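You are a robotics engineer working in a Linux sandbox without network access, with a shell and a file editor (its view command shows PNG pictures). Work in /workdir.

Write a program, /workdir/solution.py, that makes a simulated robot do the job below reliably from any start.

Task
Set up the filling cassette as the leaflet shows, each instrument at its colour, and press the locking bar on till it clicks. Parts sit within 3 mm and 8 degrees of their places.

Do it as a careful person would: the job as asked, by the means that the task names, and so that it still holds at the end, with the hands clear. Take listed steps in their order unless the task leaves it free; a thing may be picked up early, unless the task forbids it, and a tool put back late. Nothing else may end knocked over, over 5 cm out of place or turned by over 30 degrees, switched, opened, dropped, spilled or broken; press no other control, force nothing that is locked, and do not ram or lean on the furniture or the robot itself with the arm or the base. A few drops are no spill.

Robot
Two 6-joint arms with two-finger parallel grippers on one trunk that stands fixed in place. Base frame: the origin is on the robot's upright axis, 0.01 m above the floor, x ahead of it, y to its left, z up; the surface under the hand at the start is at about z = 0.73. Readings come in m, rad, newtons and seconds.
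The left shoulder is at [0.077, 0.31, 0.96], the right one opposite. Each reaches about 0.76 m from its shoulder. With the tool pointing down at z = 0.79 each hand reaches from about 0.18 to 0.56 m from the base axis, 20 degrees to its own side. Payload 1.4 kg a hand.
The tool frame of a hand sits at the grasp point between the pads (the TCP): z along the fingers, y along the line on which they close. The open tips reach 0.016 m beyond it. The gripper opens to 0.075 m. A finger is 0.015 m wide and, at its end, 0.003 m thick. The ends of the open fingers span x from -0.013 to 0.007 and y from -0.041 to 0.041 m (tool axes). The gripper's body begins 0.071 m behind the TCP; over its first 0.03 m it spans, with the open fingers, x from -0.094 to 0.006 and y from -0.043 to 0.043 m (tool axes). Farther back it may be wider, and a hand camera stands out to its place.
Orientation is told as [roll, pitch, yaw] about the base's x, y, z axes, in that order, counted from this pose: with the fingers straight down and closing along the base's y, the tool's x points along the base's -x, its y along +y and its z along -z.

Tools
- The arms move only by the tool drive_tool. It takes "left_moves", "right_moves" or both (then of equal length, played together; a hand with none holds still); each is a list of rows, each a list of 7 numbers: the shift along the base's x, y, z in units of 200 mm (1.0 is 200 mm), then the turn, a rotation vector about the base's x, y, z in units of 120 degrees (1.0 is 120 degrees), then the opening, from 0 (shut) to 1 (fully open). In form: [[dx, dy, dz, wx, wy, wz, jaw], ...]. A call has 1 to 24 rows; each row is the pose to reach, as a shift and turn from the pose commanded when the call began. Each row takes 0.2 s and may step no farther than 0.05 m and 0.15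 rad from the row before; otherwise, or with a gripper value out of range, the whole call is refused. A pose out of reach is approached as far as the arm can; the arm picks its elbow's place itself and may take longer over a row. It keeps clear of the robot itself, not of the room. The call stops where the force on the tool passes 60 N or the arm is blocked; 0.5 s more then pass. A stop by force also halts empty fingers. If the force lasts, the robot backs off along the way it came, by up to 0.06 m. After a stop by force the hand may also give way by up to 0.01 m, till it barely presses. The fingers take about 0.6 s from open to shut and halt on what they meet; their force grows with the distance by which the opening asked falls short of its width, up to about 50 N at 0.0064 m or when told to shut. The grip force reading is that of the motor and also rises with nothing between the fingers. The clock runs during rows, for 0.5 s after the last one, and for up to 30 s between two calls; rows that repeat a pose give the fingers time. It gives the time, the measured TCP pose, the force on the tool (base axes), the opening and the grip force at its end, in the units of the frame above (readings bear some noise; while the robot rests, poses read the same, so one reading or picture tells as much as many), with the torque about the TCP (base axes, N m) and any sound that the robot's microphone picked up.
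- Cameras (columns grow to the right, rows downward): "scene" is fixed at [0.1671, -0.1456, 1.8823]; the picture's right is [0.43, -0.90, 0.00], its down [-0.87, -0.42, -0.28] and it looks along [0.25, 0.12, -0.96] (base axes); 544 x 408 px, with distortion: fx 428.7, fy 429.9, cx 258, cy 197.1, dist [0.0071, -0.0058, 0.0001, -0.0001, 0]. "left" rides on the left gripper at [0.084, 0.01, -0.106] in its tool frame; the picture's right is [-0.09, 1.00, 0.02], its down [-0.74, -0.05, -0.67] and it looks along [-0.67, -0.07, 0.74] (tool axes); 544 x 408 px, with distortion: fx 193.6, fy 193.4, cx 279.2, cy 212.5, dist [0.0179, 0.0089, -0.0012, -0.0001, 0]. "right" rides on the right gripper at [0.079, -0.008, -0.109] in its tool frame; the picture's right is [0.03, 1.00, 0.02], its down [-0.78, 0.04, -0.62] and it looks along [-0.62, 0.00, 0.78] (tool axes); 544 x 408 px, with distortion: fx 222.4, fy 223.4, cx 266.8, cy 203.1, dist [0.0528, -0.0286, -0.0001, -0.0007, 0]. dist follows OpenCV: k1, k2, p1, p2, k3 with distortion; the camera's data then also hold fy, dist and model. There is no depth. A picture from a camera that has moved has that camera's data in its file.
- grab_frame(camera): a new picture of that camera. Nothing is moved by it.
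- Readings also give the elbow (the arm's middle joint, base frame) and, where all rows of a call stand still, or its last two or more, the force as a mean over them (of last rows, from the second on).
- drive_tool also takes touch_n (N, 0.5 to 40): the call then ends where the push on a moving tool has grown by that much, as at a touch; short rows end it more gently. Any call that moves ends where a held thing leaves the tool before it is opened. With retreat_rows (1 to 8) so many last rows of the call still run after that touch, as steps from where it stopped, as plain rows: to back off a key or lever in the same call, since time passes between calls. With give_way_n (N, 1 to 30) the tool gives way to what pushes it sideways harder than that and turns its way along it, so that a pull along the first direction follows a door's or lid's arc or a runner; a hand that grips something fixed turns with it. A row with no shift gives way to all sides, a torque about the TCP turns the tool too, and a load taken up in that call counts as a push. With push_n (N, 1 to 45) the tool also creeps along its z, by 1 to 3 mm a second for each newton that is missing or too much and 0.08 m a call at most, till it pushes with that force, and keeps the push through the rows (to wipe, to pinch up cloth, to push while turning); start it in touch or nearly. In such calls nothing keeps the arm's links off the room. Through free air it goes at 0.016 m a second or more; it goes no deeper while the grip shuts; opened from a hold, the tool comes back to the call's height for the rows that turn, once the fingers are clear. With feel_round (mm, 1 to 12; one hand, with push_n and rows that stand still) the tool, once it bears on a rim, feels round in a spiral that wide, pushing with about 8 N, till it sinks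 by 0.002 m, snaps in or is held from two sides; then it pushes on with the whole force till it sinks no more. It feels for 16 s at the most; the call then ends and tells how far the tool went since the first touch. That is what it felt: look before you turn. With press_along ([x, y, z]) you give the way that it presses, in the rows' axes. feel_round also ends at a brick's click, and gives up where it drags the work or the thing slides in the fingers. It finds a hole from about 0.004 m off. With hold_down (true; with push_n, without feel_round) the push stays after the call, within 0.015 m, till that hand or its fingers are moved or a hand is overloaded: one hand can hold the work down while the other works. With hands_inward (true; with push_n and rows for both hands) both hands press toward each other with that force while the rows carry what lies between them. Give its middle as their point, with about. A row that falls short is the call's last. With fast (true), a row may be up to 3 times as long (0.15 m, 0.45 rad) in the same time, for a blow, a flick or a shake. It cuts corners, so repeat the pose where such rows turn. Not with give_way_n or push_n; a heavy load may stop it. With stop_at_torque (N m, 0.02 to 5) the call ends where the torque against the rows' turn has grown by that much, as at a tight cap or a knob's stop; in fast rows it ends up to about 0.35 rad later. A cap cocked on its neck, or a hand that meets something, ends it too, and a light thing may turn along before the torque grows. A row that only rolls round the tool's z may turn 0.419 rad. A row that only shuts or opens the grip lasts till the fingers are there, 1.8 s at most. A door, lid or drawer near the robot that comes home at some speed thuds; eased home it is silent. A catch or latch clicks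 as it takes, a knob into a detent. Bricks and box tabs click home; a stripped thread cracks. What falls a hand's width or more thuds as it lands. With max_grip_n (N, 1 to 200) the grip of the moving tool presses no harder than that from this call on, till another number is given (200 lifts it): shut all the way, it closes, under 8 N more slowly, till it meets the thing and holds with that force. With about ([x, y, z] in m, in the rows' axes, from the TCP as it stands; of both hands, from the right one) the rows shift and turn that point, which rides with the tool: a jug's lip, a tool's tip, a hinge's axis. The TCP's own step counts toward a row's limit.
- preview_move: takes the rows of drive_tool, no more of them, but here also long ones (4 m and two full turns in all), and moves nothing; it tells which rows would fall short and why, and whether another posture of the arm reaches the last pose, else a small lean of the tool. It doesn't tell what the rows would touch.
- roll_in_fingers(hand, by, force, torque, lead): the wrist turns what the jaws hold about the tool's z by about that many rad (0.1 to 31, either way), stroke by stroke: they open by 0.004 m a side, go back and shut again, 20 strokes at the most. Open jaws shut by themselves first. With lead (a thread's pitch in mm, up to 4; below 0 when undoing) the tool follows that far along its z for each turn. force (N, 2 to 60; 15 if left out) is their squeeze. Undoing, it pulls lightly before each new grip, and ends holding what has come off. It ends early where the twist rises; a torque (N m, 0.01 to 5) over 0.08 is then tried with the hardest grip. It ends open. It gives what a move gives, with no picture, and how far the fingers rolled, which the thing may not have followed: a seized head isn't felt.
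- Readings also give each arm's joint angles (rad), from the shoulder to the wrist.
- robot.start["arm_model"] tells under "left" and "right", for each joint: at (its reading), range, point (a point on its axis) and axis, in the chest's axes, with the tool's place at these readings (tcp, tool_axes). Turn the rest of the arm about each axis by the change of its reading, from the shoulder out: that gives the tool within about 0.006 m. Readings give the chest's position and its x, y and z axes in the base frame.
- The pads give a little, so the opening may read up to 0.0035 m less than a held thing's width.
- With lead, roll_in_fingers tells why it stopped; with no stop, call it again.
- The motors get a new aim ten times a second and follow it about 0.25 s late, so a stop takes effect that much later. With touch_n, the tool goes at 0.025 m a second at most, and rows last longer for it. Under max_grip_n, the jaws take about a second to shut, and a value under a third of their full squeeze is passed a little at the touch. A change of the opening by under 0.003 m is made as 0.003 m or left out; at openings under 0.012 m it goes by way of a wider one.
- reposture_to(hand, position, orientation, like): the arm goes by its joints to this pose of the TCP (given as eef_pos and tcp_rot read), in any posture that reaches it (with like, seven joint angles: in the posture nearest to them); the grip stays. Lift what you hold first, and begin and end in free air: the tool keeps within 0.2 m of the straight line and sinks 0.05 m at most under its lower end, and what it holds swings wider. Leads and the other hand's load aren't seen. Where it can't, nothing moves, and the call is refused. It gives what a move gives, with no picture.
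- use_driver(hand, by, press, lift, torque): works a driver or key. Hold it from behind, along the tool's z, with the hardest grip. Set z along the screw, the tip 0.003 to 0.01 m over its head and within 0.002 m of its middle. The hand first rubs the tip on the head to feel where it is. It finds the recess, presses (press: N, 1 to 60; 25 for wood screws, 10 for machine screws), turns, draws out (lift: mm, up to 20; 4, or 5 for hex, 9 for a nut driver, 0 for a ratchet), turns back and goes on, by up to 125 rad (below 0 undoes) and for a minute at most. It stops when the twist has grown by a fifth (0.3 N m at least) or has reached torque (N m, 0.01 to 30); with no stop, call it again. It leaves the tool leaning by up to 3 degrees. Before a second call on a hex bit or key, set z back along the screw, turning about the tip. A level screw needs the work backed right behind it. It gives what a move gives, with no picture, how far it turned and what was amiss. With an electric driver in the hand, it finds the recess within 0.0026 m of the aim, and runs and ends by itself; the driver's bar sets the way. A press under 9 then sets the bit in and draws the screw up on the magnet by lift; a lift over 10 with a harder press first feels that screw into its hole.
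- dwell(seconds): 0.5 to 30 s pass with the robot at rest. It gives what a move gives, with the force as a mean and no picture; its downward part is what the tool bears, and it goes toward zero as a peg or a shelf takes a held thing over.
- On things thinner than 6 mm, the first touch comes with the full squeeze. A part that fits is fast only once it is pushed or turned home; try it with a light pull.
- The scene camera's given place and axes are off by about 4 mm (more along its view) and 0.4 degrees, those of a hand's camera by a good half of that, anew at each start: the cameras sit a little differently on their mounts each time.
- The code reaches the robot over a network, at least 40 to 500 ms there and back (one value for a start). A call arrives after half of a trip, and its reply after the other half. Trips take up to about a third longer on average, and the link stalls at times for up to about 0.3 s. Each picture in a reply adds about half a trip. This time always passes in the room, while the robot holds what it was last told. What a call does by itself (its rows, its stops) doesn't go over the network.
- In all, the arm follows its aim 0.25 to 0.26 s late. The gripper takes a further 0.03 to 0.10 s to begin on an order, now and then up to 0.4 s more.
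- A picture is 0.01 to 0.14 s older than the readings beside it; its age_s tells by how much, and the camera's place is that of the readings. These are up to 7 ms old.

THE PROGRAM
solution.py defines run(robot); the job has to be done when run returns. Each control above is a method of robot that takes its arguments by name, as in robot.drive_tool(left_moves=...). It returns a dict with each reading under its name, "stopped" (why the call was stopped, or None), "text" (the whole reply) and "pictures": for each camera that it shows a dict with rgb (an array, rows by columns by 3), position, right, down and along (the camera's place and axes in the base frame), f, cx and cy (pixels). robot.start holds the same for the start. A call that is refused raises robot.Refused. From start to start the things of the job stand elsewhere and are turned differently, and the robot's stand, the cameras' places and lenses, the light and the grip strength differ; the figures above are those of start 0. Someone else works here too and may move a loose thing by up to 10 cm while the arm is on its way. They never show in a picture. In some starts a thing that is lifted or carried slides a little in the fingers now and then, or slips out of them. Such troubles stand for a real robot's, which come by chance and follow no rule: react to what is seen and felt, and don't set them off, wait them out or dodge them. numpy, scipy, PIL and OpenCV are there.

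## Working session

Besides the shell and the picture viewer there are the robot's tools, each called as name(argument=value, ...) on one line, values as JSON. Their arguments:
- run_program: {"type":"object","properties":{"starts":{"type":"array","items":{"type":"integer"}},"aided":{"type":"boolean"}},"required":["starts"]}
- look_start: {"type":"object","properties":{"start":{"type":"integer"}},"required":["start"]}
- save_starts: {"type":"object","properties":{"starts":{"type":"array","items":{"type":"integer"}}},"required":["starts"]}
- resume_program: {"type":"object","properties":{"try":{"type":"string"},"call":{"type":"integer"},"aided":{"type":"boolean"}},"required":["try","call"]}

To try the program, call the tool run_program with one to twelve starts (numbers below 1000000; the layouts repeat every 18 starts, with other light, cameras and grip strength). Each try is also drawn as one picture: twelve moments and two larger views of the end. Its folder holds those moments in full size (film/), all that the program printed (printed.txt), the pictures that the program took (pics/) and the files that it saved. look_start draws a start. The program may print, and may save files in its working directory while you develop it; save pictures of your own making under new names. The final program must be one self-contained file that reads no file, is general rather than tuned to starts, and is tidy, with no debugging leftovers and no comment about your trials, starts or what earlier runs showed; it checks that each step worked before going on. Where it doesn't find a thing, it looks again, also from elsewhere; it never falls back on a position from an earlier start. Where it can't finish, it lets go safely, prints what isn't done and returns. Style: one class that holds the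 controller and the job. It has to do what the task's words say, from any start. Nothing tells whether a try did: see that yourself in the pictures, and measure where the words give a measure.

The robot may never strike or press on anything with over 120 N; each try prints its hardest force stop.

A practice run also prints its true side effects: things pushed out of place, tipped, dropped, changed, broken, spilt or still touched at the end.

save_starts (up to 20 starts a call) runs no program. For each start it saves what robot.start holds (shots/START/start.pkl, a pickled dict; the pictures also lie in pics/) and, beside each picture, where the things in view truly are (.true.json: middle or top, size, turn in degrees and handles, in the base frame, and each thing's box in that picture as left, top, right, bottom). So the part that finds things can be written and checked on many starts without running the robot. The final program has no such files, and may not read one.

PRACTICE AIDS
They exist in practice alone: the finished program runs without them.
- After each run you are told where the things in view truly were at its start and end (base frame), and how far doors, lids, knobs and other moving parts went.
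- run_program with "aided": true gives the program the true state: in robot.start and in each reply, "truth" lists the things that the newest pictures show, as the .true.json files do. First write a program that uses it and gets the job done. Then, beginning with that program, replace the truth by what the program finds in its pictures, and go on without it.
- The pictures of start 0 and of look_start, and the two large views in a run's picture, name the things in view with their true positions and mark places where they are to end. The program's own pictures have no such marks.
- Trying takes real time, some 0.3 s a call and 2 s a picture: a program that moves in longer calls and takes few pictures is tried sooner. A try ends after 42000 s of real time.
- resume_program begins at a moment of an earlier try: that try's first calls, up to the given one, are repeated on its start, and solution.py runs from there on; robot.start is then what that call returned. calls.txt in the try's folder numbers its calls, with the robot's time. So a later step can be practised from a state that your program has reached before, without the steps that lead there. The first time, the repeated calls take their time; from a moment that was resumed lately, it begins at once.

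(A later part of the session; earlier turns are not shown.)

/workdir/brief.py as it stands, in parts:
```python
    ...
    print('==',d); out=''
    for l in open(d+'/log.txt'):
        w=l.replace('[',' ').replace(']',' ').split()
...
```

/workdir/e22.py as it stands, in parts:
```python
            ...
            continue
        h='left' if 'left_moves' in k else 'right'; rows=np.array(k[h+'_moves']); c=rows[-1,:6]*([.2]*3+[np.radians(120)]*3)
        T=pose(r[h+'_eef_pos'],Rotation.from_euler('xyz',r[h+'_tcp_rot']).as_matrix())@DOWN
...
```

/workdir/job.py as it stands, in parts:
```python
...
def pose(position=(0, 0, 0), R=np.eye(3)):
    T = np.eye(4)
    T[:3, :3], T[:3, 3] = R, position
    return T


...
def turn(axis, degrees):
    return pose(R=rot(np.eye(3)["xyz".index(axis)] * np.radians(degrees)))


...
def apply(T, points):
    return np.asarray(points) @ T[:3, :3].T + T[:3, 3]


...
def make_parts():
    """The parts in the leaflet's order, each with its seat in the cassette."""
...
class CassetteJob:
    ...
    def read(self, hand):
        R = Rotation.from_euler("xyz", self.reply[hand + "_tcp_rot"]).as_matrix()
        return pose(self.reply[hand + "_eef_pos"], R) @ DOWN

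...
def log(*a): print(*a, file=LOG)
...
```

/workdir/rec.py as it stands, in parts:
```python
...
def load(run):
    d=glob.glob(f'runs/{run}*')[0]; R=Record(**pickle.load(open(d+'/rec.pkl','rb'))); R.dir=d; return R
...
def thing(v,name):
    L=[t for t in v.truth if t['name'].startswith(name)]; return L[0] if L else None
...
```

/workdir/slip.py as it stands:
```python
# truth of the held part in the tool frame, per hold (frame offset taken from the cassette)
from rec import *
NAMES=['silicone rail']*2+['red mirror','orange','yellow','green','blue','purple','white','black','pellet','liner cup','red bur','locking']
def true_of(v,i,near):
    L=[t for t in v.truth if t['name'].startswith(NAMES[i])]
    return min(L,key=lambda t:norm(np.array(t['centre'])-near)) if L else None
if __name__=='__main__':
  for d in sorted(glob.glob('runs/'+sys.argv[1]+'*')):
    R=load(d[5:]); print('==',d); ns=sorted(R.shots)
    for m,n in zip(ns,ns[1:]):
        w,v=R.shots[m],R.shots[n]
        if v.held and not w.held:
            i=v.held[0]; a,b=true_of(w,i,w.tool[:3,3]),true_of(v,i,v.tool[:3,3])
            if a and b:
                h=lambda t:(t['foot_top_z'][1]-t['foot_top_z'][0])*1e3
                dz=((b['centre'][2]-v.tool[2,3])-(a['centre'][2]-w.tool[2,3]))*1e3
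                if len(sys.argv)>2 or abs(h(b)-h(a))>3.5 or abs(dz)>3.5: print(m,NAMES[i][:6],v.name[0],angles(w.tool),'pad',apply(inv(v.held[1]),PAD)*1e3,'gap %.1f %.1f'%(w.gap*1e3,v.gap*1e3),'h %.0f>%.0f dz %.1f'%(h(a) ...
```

run_program(starts=[1,3,4,5,7,8,9,11,12], aided=true)

```text
start 1: the program ran to its end; ended at 3871 s after 3136 calls; force stops 0; side effects: none; picture: runs/014_start1/film.png
truly, at the start (base frame, m): filling cassette middle [0.45, 0.002, 0.751], turned -86.0 degrees; silicone rail middle [0.385, -0.34, 0.749], turned 97.0 degrees; silicone rail middle [0.416, -0.331, 0.749], turned -79.0 degrees; red mirror middle [0.427, 0.271, 0.754], turned -79.0 degrees; orange explorer middle [0.41, 0.362, 0.754], turned -79.0 degrees; yellow pocket probe middle [0.439, 0.211, 0.754], turned -79.0 degrees; green excavator middle [0.399, 0.421, 0.754], turned -79.0 degrees; blue plugger middle [0.416, 0.332, 0.754], turned -79.0 degrees; purple burnisher middle [0.433, 0.241, 0.754], turned -79.0 degrees; white liner applicator middle [0.405, 0.391, 0.754], turned -79.0 degrees; black composite paddle middle [0.422, 0.301, 0.754], turned -79.0 degrees; red bur stand middle [0.515, -0.25, 0.758], turned 154.0 degrees; liner cup middle [0.506, -0.304, 0.753], turned 144.0 degrees; pellet holder middle [0.529, -0.395, 0.756], turned 120.0 degrees; locking bar middle [0.471, -0.321, 0.749], turned 95.0 degrees; cream fittings tray middle [0.455, -0.322, 0.738], turned -85.0 degrees
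truly, at the end (base frame, m): filling cassette middle [0.439, 0.0, 0.751], turned -90.0 degrees; silicone rail middle [0.397, 0.026, 0.749], turned 90.0 degrees; silicone rail middle [0.463, -0.037, 0.749], turned -91.0 degrees; red mirror middle [0.443, 0.122, 0.75], turned -90.0 degrees; orange explorer middle [0.443, 0.094, 0.749], turned -92.0 degrees; yellow pocket probe middle [0.436, 0.213, 0.754], turned -79.0 degrees; green excavator middle [0.403, 0.425, 0.754], turned -79.0 degrees; blue plugger middle [0.428, 0.336, 0.754], turned -79.0 degrees; purple burnisher middle [0.442, 0.246, 0.754], turned -79.0 degrees; white liner applicator middle [0.411, 0.395, 0.754], turned -79.0 degrees; black composite paddle middle [0.444, -0.023, 0.758], turned 99.0 degrees; red bur stand middle [0.496, -0.124, 0.758], turned -90.0 degrees; liner cup middle [0.434, -0.123, 0.753], turned -152.0 degrees; pellet holder middle [0.408, -0.273, 0.751], turned 24.0 degrees; locking bar middle [0.46, -0.136, 0.768], turned 83.0 degrees; grey drying tray middle [0.418, 0.319, 0.746], turned -79.0 degrees
truly, parts that move: locker six door turns from 0 (shut) to 88 (open) degrees: 0 at the start, 0 to 0 on the way, 0 at the end
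The cassette is set up, and the locking bar has clicked.
real 4668 s, 3136 calls, 1112 pictures, not seated: ['rail', 'red instrument', 'orange instrument', 'yellow instrument', 'green instrument', 'blue instrument', 'purple instrument', 'white instrument', 'black instrument', 'pellet holder', 'locking bar']

start 3: the program ran to its end; ended at 3793 s after 2459 calls; force stops 0; side effects: none; picture: runs/014_start3/film.png
truly, at the start (base frame, m): filling cassette middle [0.394, -0.124, 0.752], turned -91.0 degrees; silicone rail middle [0.289, -0.443, 0.75], turned 96.0 degrees; silicone rail middle [0.339, -0.434, 0.75], turned 101.0 degrees; red mirror middle [0.373, 0.153, 0.755], turned -84.0 degrees; orange explorer middle [0.363, 0.245, 0.755], turned -84.0 degrees; yellow pocket probe middle [0.38, 0.094, 0.755], turned -84.0 degrees; green excavator middle [0.357, 0.305, 0.755], turned -84.0 degrees; blue plugger middle [0.367, 0.215, 0.755], turned -84.0 degrees; purple burnisher middle [0.377, 0.124, 0.755], turned -84.0 degrees; white liner applicator middle [0.36, 0.275, 0.755], turned -84.0 degrees; black composite paddle middle [0.37, 0.184, 0.755], turned -84.0 degrees; red bur stand middle [0.438, -0.378, 0.76], turned 85.0 degrees; liner cup middle [0.429, -0.441, 0.754], turned 169.0 degrees; pellet holder middle [0.423, -0.504, 0.758], turned -104.0 degrees; locking bar middle [0.385, -0.448, 0.75], turned 92.0 degrees; cream fittings tray middle [0.371, -0.445, 0.739], turned -86.0 degrees
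truly, at the end (base frame, m): filling cassette middle [0.394, -0.134, 0.752], turned -91.0 degrees; silicone rail middle [0.437, -0.11, 0.75], turned 89.0 degrees; silicone rail middle [0.344, -0.433, 0.746], turned 103.0 degrees; red mirror middle [0.394, -0.012, 0.751], turned -86.0 degrees; orange explorer middle [0.394, -0.041, 0.751], turned -93.0 degrees; yellow pocket probe middle [0.396, -0.068, 0.751], turned -93.0 degrees; green excavator middle [0.395, -0.095, 0.751], turned -93.0 degrees; blue plugger middle [0.393, -0.122, 0.751], turned 95.0 degrees; purple burnisher middle [0.389, -0.151, 0.751], turned -91.0 degrees; white liner applicator middle [0.389, -0.177, 0.751], turned -89.0 degrees; black composite paddle middle [0.395, -0.205, 0.751], turned 87.0 degrees; red bur stand middle [0.449, -0.258, 0.76], turned -91.0 degrees; liner cup middle [0.389, -0.258, 0.754], turned -48.0 degrees; pellet holder middle [0.462, -0.455, 0.758], turned -90.0 degrees; locking bar middle [0.394, -0.109, 0.772], turned 89.0 degrees; cream fittings tray middle [0.371, -0.445, 0.739], turned -86.0 degrees
The cassette is set up, and the locking bar has clicked.
real 3952 s, 2459 calls, 847 pictures, not seated: ['rail', 'white instrument', 'black instrument', 'pellet holder']

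start 4: the program ran to its end; ended at 1192 s after 803 calls; force stops 0; side effects: none; picture: runs/014_start4/film.png
truly, at the start (base frame, m): filling cassette middle [0.505, -0.053, 0.76], turned -94.0 degrees; silicone rail middle [0.497, -0.378, 0.759], turned 106.0 degrees; silicone rail middle [0.534, -0.392, 0.759], turned -76.0 degrees; red mirror middle [0.51, 0.2, 0.763], turned -98.0 degrees; orange explorer middle [0.522, 0.283, 0.763], turned -98.0 degrees; yellow pocket probe middle [0.503, 0.145, 0.763], turned -98.0 degrees; green excavator middle [0.529, 0.337, 0.763], turned -98.0 degrees; blue plugger middle [0.518, 0.255, 0.763], turned -98.0 degrees; purple burnisher middle [0.514, 0.227, 0.763], turned 82.0 degrees; white liner applicator middle [0.526, 0.31, 0.763], turned -98.0 degrees; black composite paddle middle [0.507, 0.172, 0.763], turned 82.0 degrees; red bur stand middle [0.589, -0.282, 0.768], turned 37.0 degrees; liner cup middle [0.612, -0.35, 0.763], turned -16.0 degrees; pellet holder middle [0.66, -0.398, 0.766], turned -108.0 degrees; locking bar middle [0.574, -0.369, 0.759], turned 109.0 degrees; cream fittings tray middle [0.563, -0.367, 0.749], turned -73.0 degrees
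truly, at the end (base frame, m): filling cassette middle [0.505, -0.053, 0.76], turned -94.0 degrees; silicone rail middle [0.469, -0.027, 0.759], turned 86.0 degrees; silicone rail middle [0.546, -0.031, 0.759], turned -94.0 degrees; red mirror middle [0.512, 0.058, 0.763], turned -93.0 degrees; orange explorer middle [0.511, 0.034, 0.763], turned 86.0 degrees; yellow pocket probe middle [0.511, 0.009, 0.763], turned -94.0 degrees; green excavator middle [0.508, -0.017, 0.763], turned -94.0 degrees; blue plugger middle [0.512, 0.005, 0.772], turned -94.0 degrees; purple burnisher middle [0.505, -0.067, 0.763], turned 87.0 degrees; white liner applicator middle [0.503, -0.091, 0.763], turned -93.0 degrees; black composite paddle middle [0.501, -0.116, 0.763], turned -93.0 degrees; red bur stand middle [0.563, -0.147, 0.767], turned 174.0 degrees; liner cup middle [0.496, -0.164, 0.763], turned 26.0 degrees; pellet holder middle [0.579, -0.299, 0.761], turned -139.0 degrees; locking bar middle [0.522, -0.081, 0.782], turned 87.0 degrees; cream fittings tray middle [0.563, -0.367, 0.749], turned -73.0 degrees
The cassette is set up, and the locking bar has clicked.
real 1348 s, 803 calls, 263 pictures, not seated: ['yellow instrument', 'blue instrument', 'pellet holder', 'bur stand', 'locking bar']

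start 5: the program ran to its end; ended at 2305 s after 1401 calls; force stops 0; side effects: none; picture: runs/014_start5/film.png
truly, at the start (base frame, m): filling cassette middle [0.414, 0.006, 0.761], turned -87.0 degrees; silicone rail middle [0.347, -0.31, 0.759], turned 95.0 degrees; silicone rail middle [0.393, -0.318, 0.759], turned -80.0 degrees; red mirror middle [0.45, 0.264, 0.765], turned -89.0 degrees; orange explorer middle [0.448, 0.354, 0.765], turned -89.0 degrees; yellow pocket probe middle [0.452, 0.204, 0.765], turned -89.0 degrees; green excavator middle [0.447, 0.413, 0.765], turned -89.0 degrees; blue plugger middle [0.451, 0.234, 0.765], turned -89.0 degrees; purple burnisher middle [0.449, 0.324, 0.765], turned -89.0 degrees; white liner applicator middle [0.448, 0.383, 0.765], turned -89.0 degrees; black composite paddle middle [0.45, 0.293, 0.765], turned -89.0 degrees; red bur stand middle [0.512, -0.244, 0.769], turned -58.0 degrees; liner cup middle [0.516, -0.322, 0.763], turned 93.0 degrees; pellet holder middle [0.534, -0.368, 0.767], turned 61.0 degrees; locking bar middle [0.465, -0.305, 0.757], turned 92.0 degrees; grey drying tray middle [0.449, 0.308, 0.756], turned -89.0 degrees
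truly, at the end (base frame, m): filling cassette middle [0.413, 0.014, 0.761], turned -86.0 degrees; silicone rail middle [0.37, 0.037, 0.759], turned 94.0 degrees; silicone rail middle [0.453, 0.041, 0.759], turned -86.0 degrees; red mirror middle [0.404, 0.132, 0.764], turned -87.0 degrees; orange explorer middle [0.406, 0.105, 0.764], turned -87.0 degrees; yellow pocket probe middle [0.409, 0.079, 0.764], turned -87.0 degrees; green excavator middle [0.41, 0.053, 0.764], turned -86.0 degrees; blue plugger middle [0.412, 0.025, 0.764], turned -87.0 degrees; purple burnisher middle [0.414, -0.001, 0.764], turned -86.0 degrees; white liner applicator middle [0.43, 0.17, 0.748], turned -86.0 degrees; black composite paddle middle [0.433, 0.049, 0.773], turned -83.0 degrees; red bur stand middle [0.478, -0.108, 0.765], turned -86.0 degrees; liner cup middle [0.417, -0.106, 0.764], turned 89.0 degrees; pellet holder middle [0.359, -0.11, 0.767], turned 158.0 degrees; locking bar middle [0.419, 0.039, 0.787], turned 90.0 degrees; cream fittings tray middle [0.445, -0.309, 0.748], turned -84.0 degrees
The cassette is set up, and the locking bar has clicked.
real 2698 s, 1401 calls, 456 pictures, not seated: ['white instrument', 'black instrument', 'locking bar']

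start 7: the program ran to its end; ended at 1233 s after 690 calls; force stops 4, the hardest at 67 N; side effects: none; picture: runs/014_start7/film.png
truly, at the start (base frame, m): filling cassette middle [0.358, 0.003, 0.761], turned -87.0 degrees; silicone rail middle [0.311, -0.283, 0.759], turned 91.0 degrees; silicone rail middle [0.355, -0.279, 0.759], turned 87.0 degrees; red mirror middle [0.393, 0.281, 0.764], turned -85.0 degrees; orange explorer middle [0.396, 0.253, 0.764], turned -85.0 degrees; yellow pocket probe middle [0.398, 0.225, 0.764], turned -85.0 degrees; green excavator middle [0.381, 0.421, 0.764], turned -85.0 degrees; blue plugger middle [0.388, 0.338, 0.764], turned -85.0 degrees; purple burnisher middle [0.386, 0.366, 0.764], turned -85.0 degrees; white liner applicator middle [0.383, 0.393, 0.764], turned -85.0 degrees; black composite paddle middle [0.391, 0.309, 0.764], turned -85.0 degrees; red bur stand middle [0.456, -0.222, 0.768], turned 116.0 degrees; liner cup middle [0.442, -0.269, 0.763], turned 9.0 degrees; pellet holder middle [0.446, -0.388, 0.767], turned -39.0 degrees; locking bar middle [0.382, -0.286, 0.759], turned -94.0 degrees; cream fittings tray middle [0.385, -0.3, 0.749], turned -91.0 degrees
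truly, at the end (base frame, m): filling cassette middle [0.358, 0.003, 0.761], turned -87.0 degrees; silicone rail middle [0.396, 0.028, 0.76], turned 93.0 degrees; silicone rail middle [0.318, 0.024, 0.76], turned 93.0 degrees; red mirror middle [0.352, 0.115, 0.764], turned -87.0 degrees; orange explorer middle [0.369, 0.18, 0.749], turned -84.0 degrees; yellow pocket probe middle [0.393, 0.17, 0.749], turned -85.0 degrees; green excavator middle [0.356, 0.039, 0.764], turned -88.0 degrees; blue plugger middle [0.357, 0.014, 0.764], turned -87.0 degrees; purple burnisher middle [0.358, -0.011, 0.764], turned -87.0 degrees; white liner applicator middle [0.359, -0.037, 0.764], turned -87.0 degrees; black composite paddle middle [0.357, -0.062, 0.764], turned -87.0 degrees; red bur stand middle [0.417, -0.108, 0.768], turned -88.0 degrees; liner cup middle [0.361, -0.112, 0.764], turned 61.0 degrees; pellet holder middle [0.331, -0.2, 0.761], turned 3.0 degrees; locking bar middle [0.357, 0.026, 0.78], turned -87.0 degrees; cream fittings tray middle [0.385, -0.3, 0.749], turned -91.0 degrees
The cassette is set up, and the locking bar has clicked.
real 1363 s, 690 calls, 224 pictures, not seated: ['orange instrument', 'yellow instrument', 'black instrument', 'pellet holder']

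start 8: the program ran to its end; ended at 2212 s after 1043 calls; force stops 0; side effects: none; picture: runs/014_start8/film.png
truly, at the start (base frame, m): filling cassette middle [0.441, -0.083, 0.749], turned -84.0 degrees; silicone rail middle [0.374, -0.419, 0.747], turned -94.0 degrees; silicone rail middle [0.437, -0.398, 0.747], turned 82.0 degrees; red mirror middle [0.397, 0.192, 0.753], turned -79.0 degrees; orange explorer middle [0.38, 0.281, 0.753], turned -79.0 degrees; yellow pocket probe middle [0.41, 0.131, 0.753], turned -79.0 degrees; green excavator middle [0.368, 0.342, 0.753], turned -79.0 degrees; blue plugger middle [0.386, 0.251, 0.753], turned -79.0 degrees; purple burnisher middle [0.404, 0.162, 0.753], turned -79.0 degrees; white liner applicator middle [0.374, 0.311, 0.753], turned -79.0 degrees; black composite paddle middle [0.392, 0.221, 0.753], turned -79.0 degrees; red bur stand middle [0.53, -0.35, 0.757], turned 116.0 degrees; liner cup middle [0.519, -0.409, 0.751], turned -52.0 degrees; pellet holder middle [0.531, -0.476, 0.755], turned -56.0 degrees; locking bar middle [0.471, -0.411, 0.747], turned 84.0 degrees; grey drying tray middle [0.389, 0.236, 0.744], turned -79.0 degrees
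truly, at the end (base frame, m): filling cassette middle [0.441, -0.083, 0.749], turned -84.0 degrees; silicone rail middle [0.396, -0.063, 0.748], turned -84.0 degrees; silicone rail middle [0.479, -0.054, 0.748], turned 96.0 degrees; red mirror middle [0.426, 0.038, 0.753], turned -84.0 degrees; orange explorer middle [0.43, 0.01, 0.753], turned -84.0 degrees; yellow pocket probe middle [0.434, -0.017, 0.753], turned -84.0 degrees; green excavator middle [0.406, 0.098, 0.736], turned 103.0 degrees; blue plugger middle [0.439, -0.072, 0.753], turned -83.0 degrees; purple burnisher middle [0.442, -0.1, 0.753], turned -83.0 degrees; white liner applicator middle [0.446, -0.126, 0.753], turned 97.0 degrees; black composite paddle middle [0.448, -0.154, 0.753], turned -84.0 degrees; red bur stand middle [0.512, -0.199, 0.757], turned 96.0 degrees; liner cup middle [0.45, -0.206, 0.752], turned 81.0 degrees; pellet holder middle [0.543, -0.385, 0.749], turned -110.0 degrees; locking bar middle [0.438, -0.058, 0.769], turned 96.0 degrees; cream fittings tray middle [0.454, -0.409, 0.736], turned -96.0 degrees
The cassette is set up, and the locking bar has clicked.
real 2246 s, 1043 calls, 343 pictures, not seated: ['green instrument', 'pellet holder']

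start 9: the program ran to its end; ended at 1524 s after 805 calls; force stops 0; side effects: none; picture: runs/014_start9/film.png
truly, at the start (base frame, m): filling cassette middle [0.494, -0.132, 0.753], turned -95.0 degrees; silicone rail middle [0.435, -0.427, 0.752], turned 90.0 degrees; silicone rail middle [0.49, -0.421, 0.752], turned 87.0 degrees; red mirror middle [0.498, 0.126, 0.756], turned -87.0 degrees; orange explorer middle [0.492, 0.266, 0.756], turned -87.0 degrees; yellow pocket probe middle [0.502, 0.07, 0.756], turned -87.0 degrees; green excavator middle [0.495, 0.21, 0.756], turned -87.0 degrees; blue plugger middle [0.496, 0.182, 0.756], turned -87.0 degrees; purple burnisher middle [0.5, 0.098, 0.756], turned -87.0 degrees; white liner applicator middle [0.493, 0.237, 0.756], turned -87.0 degrees; black composite paddle middle [0.498, 0.153, 0.756], turned -87.0 degrees; red bur stand middle [0.594, -0.361, 0.761], turned 99.0 degrees; liner cup middle [0.596, -0.449, 0.756], turned 13.0 degrees; pellet holder middle [0.57, -0.399, 0.759], turned 164.0 degrees; locking bar middle [0.523, -0.413, 0.752], turned -95.0 degrees; cream fittings tray middle [0.516, -0.423, 0.742], turned -93.0 degrees
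truly, at the end (base frame, m): filling cassette middle [0.494, -0.118, 0.753], turned -94.0 degrees; silicone rail middle [0.457, -0.092, 0.752], turned 86.0 degrees; silicone rail middle [0.535, -0.097, 0.752], turned 86.0 degrees; red mirror middle [0.5, -0.007, 0.756], turned 86.0 degrees; orange explorer middle [0.499, -0.031, 0.756], turned -94.0 degrees; yellow pocket probe middle [0.501, 0.029, 0.741], turned -95.0 degrees; green excavator middle [0.497, -0.081, 0.756], turned -94.0 degrees; blue plugger middle [0.495, -0.107, 0.756], turned -94.0 degrees; purple burnisher middle [0.497, 0.041, 0.745], turned -100.0 degrees; white liner applicator middle [0.492, -0.157, 0.756], turned -94.0 degrees; black composite paddle middle [0.489, -0.182, 0.756], turned -94.0 degrees; red bur stand middle [0.539, -0.235, 0.76], turned 86.0 degrees; liner cup middle [0.482, -0.23, 0.755], turned 70.0 degrees; pellet holder middle [0.423, -0.23, 0.758], turned -98.0 degrees; locking bar middle [0.496, -0.095, 0.772], turned -94.0 degrees; cream fittings tray middle [0.516, -0.423, 0.742], turned -93.0 degrees
The cassette is set up, and the locking bar has clicked.
real 1533 s, 805 calls, 228 pictures, not seated: ['yellow instrument', 'purple instrument', 'pellet holder']

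start 11: the program ran to its end; ended at 1847 s after 1300 calls; force stops 0; side effects: none; picture: runs/014_start11/film.png
truly, at the start (base frame, m): filling cassette middle [0.479, -0.121, 0.749], turned 178.0 degrees; silicone rail middle [0.424, -0.468, 0.748], turned 92.0 degrees; silicone rail middle [0.478, -0.438, 0.748], turned 90.0 degrees; red mirror middle [0.495, 0.144, 0.752], turned -76.0 degrees; orange explorer middle [0.475, 0.226, 0.752], turned -76.0 degrees; yellow pocket probe middle [0.51, 0.09, 0.752], turned -76.0 degrees; green excavator middle [0.462, 0.28, 0.752], turned -76.0 degrees; blue plugger middle [0.482, 0.199, 0.752], turned -76.0 degrees; purple burnisher middle [0.503, 0.117, 0.752], turned -76.0 degrees; white liner applicator middle [0.469, 0.252, 0.752], turned -76.0 degrees; black composite paddle middle [0.489, 0.171, 0.752], turned -76.0 degrees; red bur stand middle [0.556, -0.377, 0.757], turned -91.0 degrees; liner cup middle [0.572, -0.449, 0.752], turned 16.0 degrees; pellet holder middle [0.552, -0.531, 0.755], turned 173.0 degrees; locking bar middle [0.51, -0.464, 0.748], turned 89.0 degrees; cream fittings tray middle [0.498, -0.454, 0.738], turned -94.0 degrees
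truly, at the end (base frame, m): filling cassette middle [0.479, -0.121, 0.749], turned 178.0 degrees; silicone rail middle [0.504, -0.083, 0.748], turned -2.0 degrees; silicone rail middle [0.501, -0.161, 0.748], turned 178.0 degrees; red mirror middle [0.59, -0.126, 0.752], turned 177.0 degrees; orange explorer middle [0.564, -0.125, 0.752], turned -2.0 degrees; yellow pocket probe middle [0.54, -0.123, 0.752], turned -3.0 degrees; green excavator middle [0.515, -0.123, 0.752], turned 178.0 degrees; blue plugger middle [0.49, -0.123, 0.752], turned 178.0 degrees; purple burnisher middle [0.465, -0.12, 0.752], turned 178.0 degrees; white liner applicator middle [0.439, -0.121, 0.752], turned -2.0 degrees; black composite paddle middle [0.415, -0.118, 0.752], turned 178.0 degrees; red bur stand middle [0.357, -0.169, 0.756], turned -2.0 degrees; liner cup middle [0.367, -0.114, 0.752], turned -83.0 degrees; pellet holder middle [0.37, -0.059, 0.755], turned -110.0 degrees; locking bar middle [0.502, -0.122, 0.768], turned 178.0 degrees; cream fittings tray middle [0.498, -0.454, 0.738], turned -94.0 degrees
The cassette is set up, and the locking bar has clicked.
real 2050 s, 1300 calls, 447 pictures, not seated: ['bur stand']

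start 12: the program ran to its end; ended at 1905 s after 918 calls; force stops 0; side effects: none; picture: runs/014_start12/film.png
truly, at the start (base frame, m): filling cassette middle [0.524, -0.045, 0.758], turned 11.0 degrees; silicone rail middle [0.473, -0.393, 0.757], turned -81.0 degrees; silicone rail middle [0.524, -0.37, 0.757], turned 84.0 degrees; red mirror middle [0.511, 0.163, 0.761], turned -95.0 degrees; orange explorer middle [0.518, 0.244, 0.761], turned -95.0 degrees; yellow pocket probe middle [0.507, 0.11, 0.761], turned -95.0 degrees; green excavator middle [0.522, 0.296, 0.761], turned -95.0 degrees; blue plugger middle [0.516, 0.217, 0.761], turned -95.0 degrees; purple burnisher middle [0.509, 0.137, 0.761], turned -95.0 degrees; white liner applicator middle [0.52, 0.27, 0.761], turned -95.0 degrees; black composite paddle middle [0.514, 0.19, 0.761], turned -95.0 degrees; red bur stand middle [0.613, -0.296, 0.765], turned -54.0 degrees; liner cup middle [0.62, -0.412, 0.761], turned -109.0 degrees; pellet holder middle [0.593, -0.477, 0.764], turned -145.0 degrees; locking bar middle [0.56, -0.371, 0.757], turned 87.0 degrees; cream fittings tray middle [0.546, -0.383, 0.747], turned -93.0 degrees
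truly, at the end (base frame, m): filling cassette middle [0.524, -0.044, 0.758], turned 11.0 degrees; silicone rail middle [0.509, -0.085, 0.756], turned 11.0 degrees; silicone rail middle [0.496, -0.012, 0.756], turned -169.0 degrees; red mirror middle [0.42, -0.066, 0.761], turned 11.0 degrees; orange explorer middle [0.444, -0.06, 0.761], turned -169.0 degrees; yellow pocket probe middle [0.467, -0.055, 0.761], turned -169.0 degrees; green excavator middle [0.491, -0.051, 0.761], turned -169.0 degrees; blue plugger middle [0.514, -0.049, 0.761], turned -169.0 degrees; purple burnisher middle [0.538, -0.04, 0.761], turned -169.0 degrees; white liner applicator middle [0.561, -0.035, 0.761], turned -170.0 degrees; black composite paddle middle [0.585, -0.034, 0.761], turned -170.0 degrees; red bur stand middle [0.621, 0.026, 0.765], turned 11.0 degrees; liner cup middle [0.631, -0.027, 0.76], turned -17.0 degrees; pellet holder middle [0.706, -0.154, 0.76], turned -88.0 degrees; locking bar middle [0.513, -0.107, 0.773], turned -179.0 degrees; cream fittings tray middle [0.546, -0.383, 0.747], turned -93.0 degrees
The cassette is set up, and the locking bar has clicked.
real 2106 s, 918 calls, 325 pictures, not seated: ['pellet holder', 'locking bar']
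```

```bash
cd /workdir && cat > drops.py <<'E'
# each test drop: where the part fell (cassette frame, mm), and how the recovery went
from slip import *
import re
for d in sorted(glob.glob('runs/'+sys.argv[1]+'*')):
    R=load(d[5:]); L=open(d+'/log.txt').read().split('\n'); names=[p.name for p in make_parts()]; ok=[]; print('==',d[5:])
    for i,l in enumerate(L):
        m=re.match(r'DROP (\d+) (.*)',l)
        if not m: continue
        n,name=int(m[1]),m[2]; k=names.index(name); out=''; good=False
        for l in L[i+2:]:
            w=l.split()
            if not w: continue
            if w[0]=='search': out+='S'
            elif w[0]=='found': out+='f'
            elif w[0]=='PLAN': out+='P' if l.count('[')==1 else 'R'
            elif w[0]=='down': out+='d'
            elif w[0]=='SETBACK': out+='!'+(w[1] if out.count('!')<2 else '')+' '.join(l.replace(name,'').replace('the ','').replace('is ','').split()[2:4])[:9]+' '
            elif w[0]=='JUDGE' and 'True' in l or 'snap' in l: good=True; break
            elif w[0]=='GIVEUP': break
        v=R.shots[min(x for x in R.shots if x>n)]; h=R.calls[n-1][2]; near=np.array(h['left_eef_pos' if 'left_moves' in R.calls[n-1][1] else 'right_eef_pos'])
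        t=next((t for x in sorted(R.shots) if x>n and (t:=true_of(R.shots[x],k,near))),None); c=next(t for x in sorted(R.shots) if x>n and (t:=thing(R.shots[x],'filling')))
        where=t and '%s y%d t%d'%((apply(inv(pose(np.r_[c['centre'][:2],c['foot_top_z'][0]])@turn('z',c['yaw'])),t['centre'])/R.unit).round().astype(int),(t['yaw']-c['yaw'])%180,t['tilt'])
        out=re.sub('S{5,}',lambda m:'S%d'%len(m[0]),out)
        if good: ok.append(name[:3]+(' t%d'%t['tilt'] if t['tilt']>40 and not 1<k<10 else '')+'!'*out.count('!'))
        else: print(' ',n,name[:6],re.sub(' +',' ',where),out[:120])
    print('  ok:',*ok)
E
python3 drops.py 014
```

```text
== 014_start1
  64 rail [ 0 0 18] y0 t0 SfR!73no grip SfRRdRdRdRdRdRdRdRdRdRd
  2820 black  [ 0 0 18] y0 t0 SfP!2829not where SfR!2833not where SfR!not where SfP!not where SfR!not where SfSf!no grip 
  2868 pellet [ 0 0 18] y0 t0 S5fPP!2887no grip SSSf!2889no grip SSSfP!no grip SSSfP!not where SSSfP!no grip SSSfP!a pose 
  3116 lockin [ 0 0 18] y0 t0 Sf!3123no grip Sf!3125no grip Sf!no grip Sf!no grip Sf!no grip Sf!no grip 
  ok: lin bur!!!
== 014_start11
  ok: rai ora gre blu whi! pel lin bur! loc
== 014_start12
  515 pellet [ 0 0 18] y0 t0 S10fP!540not where S11fSfP!566not where S9fP!not where S14fSfP!not where S10fP!not where SSSSfS10fSS!was not 
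  854 lockin [ 0 0 18] y0 t0 S5f!870no grip SfPP!876no grip SffPP!no grip Sf!no grip SfPPP!not in SfP!not in 
  ok: rai gre blu whi!!!!! lin! bur
== 014_start3
  1169 black  [ 0 0 18] y0 t0 SfPdPPdPdPPPdPdPdPdPP!1346has moved SfPPdPPdPd
  1432 pellet [ 0 0 18] y0 t0 S16!1470was not S8fP!1489not where S10fR!not where S11fP!not where SSfRRR!could not SSSfP!not where 
  ok: rai blu lin! bur loc
== 014_start4
  179 yellow [ 0 0 18] y0 t0 SfP!189a pose !191a pose SfP!a pose !a pose SfP!a pose !a pose 
  242 blue i [ 0 0 18] y0 t0 SSSSff!255no grip Sf!257no grip Sf!no grip Sf!no grip Sf!no grip Sf!no grip 
  399 pellet [ 0 0 18] y0 t0 Sf!408no grip Sf!412no grip Sf!no grip Sf!no grip Sf!no grip Sf!no grip 
  511 bur st [ 0 0 18] y0 t0 SfPdddddd!579does not Sf!587no grip SfR!no grip Sf!no grip Sf!no grip 
  626 lockin [ 0 0 18] y0 t0 SSSfSSfP!643not where S5fPP!666fingers d SfPdddddd!does not SfPP!fingers d SfPP!fingers d SSffPP!fingers d 
  ok: rai ora bla lin
== 014_start5
  341 white  [ 0 0 17] y0 t0 SfPP!352no grip SSSSfSfP!380not in SSSSf!no grip SSSf!no grip SSSSf!no grip SSSf!no grip 
  428 black  [ 0 0 17] y0 t0 SfSfSfP!445not where SfSfSfSfSfP!465not where SfSfSfSSf!no grip SfSfP!not where SfP!not where SfP!not where 
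  1137 lockin [ 0 0 17] y0 t0 SfRdPdddddd!1274does not SfPdP!1325fingers d SfPP!fingers d SfPP!fingers d SfPP!fingers d SfPP!fingers d 
  ok: rai gre blu pur!! pel lin bur!!!!!
== 014_start7
  132 orange [ 0 0 17] y0 t0 SfP!149stopped i SfP!163stopped i SfP!stopped i SfP!stopped i SfP!fingers d SfP!fingers d 
  244 yellow [ 0 0 17] y0 t0 Sff!251no grip Sf!253no grip Sf!no grip Sf!no grip Sf!no grip Sf!no grip 
  377 black  [ 0 0 17] y0 t0 SffSSfSSfSfP!402not where SfP!406not where SfP!not where SfSfP!not where SfP!not where SfP!not where 
  439 pellet [ 0 0 17] y0 t0 S8fP!462not where S8fRRR!491not in SfPP!not where SfSfP!not where SfP!not where SfP!not where 
  ok: rai lin bur loc
== 014_start8
  251 green  [ 0 0 17] y0 t0 S7fP!283fingers d SfP!302fingers d SfP!fingers d SfP!fingers d SfP!fingers d SfP!fingers d 
  617 pellet [ 0 0 17] y0 t0 S9fPP!648not where SSSfS11fP!683not where SfPPP!not where SSfP!not where SSfR!not where SSfPPP!not in 
  ok: rai! blu whi bla! lin! bur loc
== 014_start9
  235 yellow [ 0 0 18] y0 t0 SfP!258fingers d SfP!279fingers d SfP!fingers d SfP!fingers d SfP!fingers d SfP!fingers d 
  467 purple [ 0 0 18] y0 t0 Sf!475no grip Sf!477no grip Sf!no grip Sf!no grip Sf!no grip Sf!no grip 
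  572 pellet [ 0 0 18] y0 t0 SSf!581no grip SSSfP!587has moved SSSfP!has moved SSSfP!fingers d SSSfP!has moved SSSf!no grip 
  ok: rai rai red bla lin loc!
```

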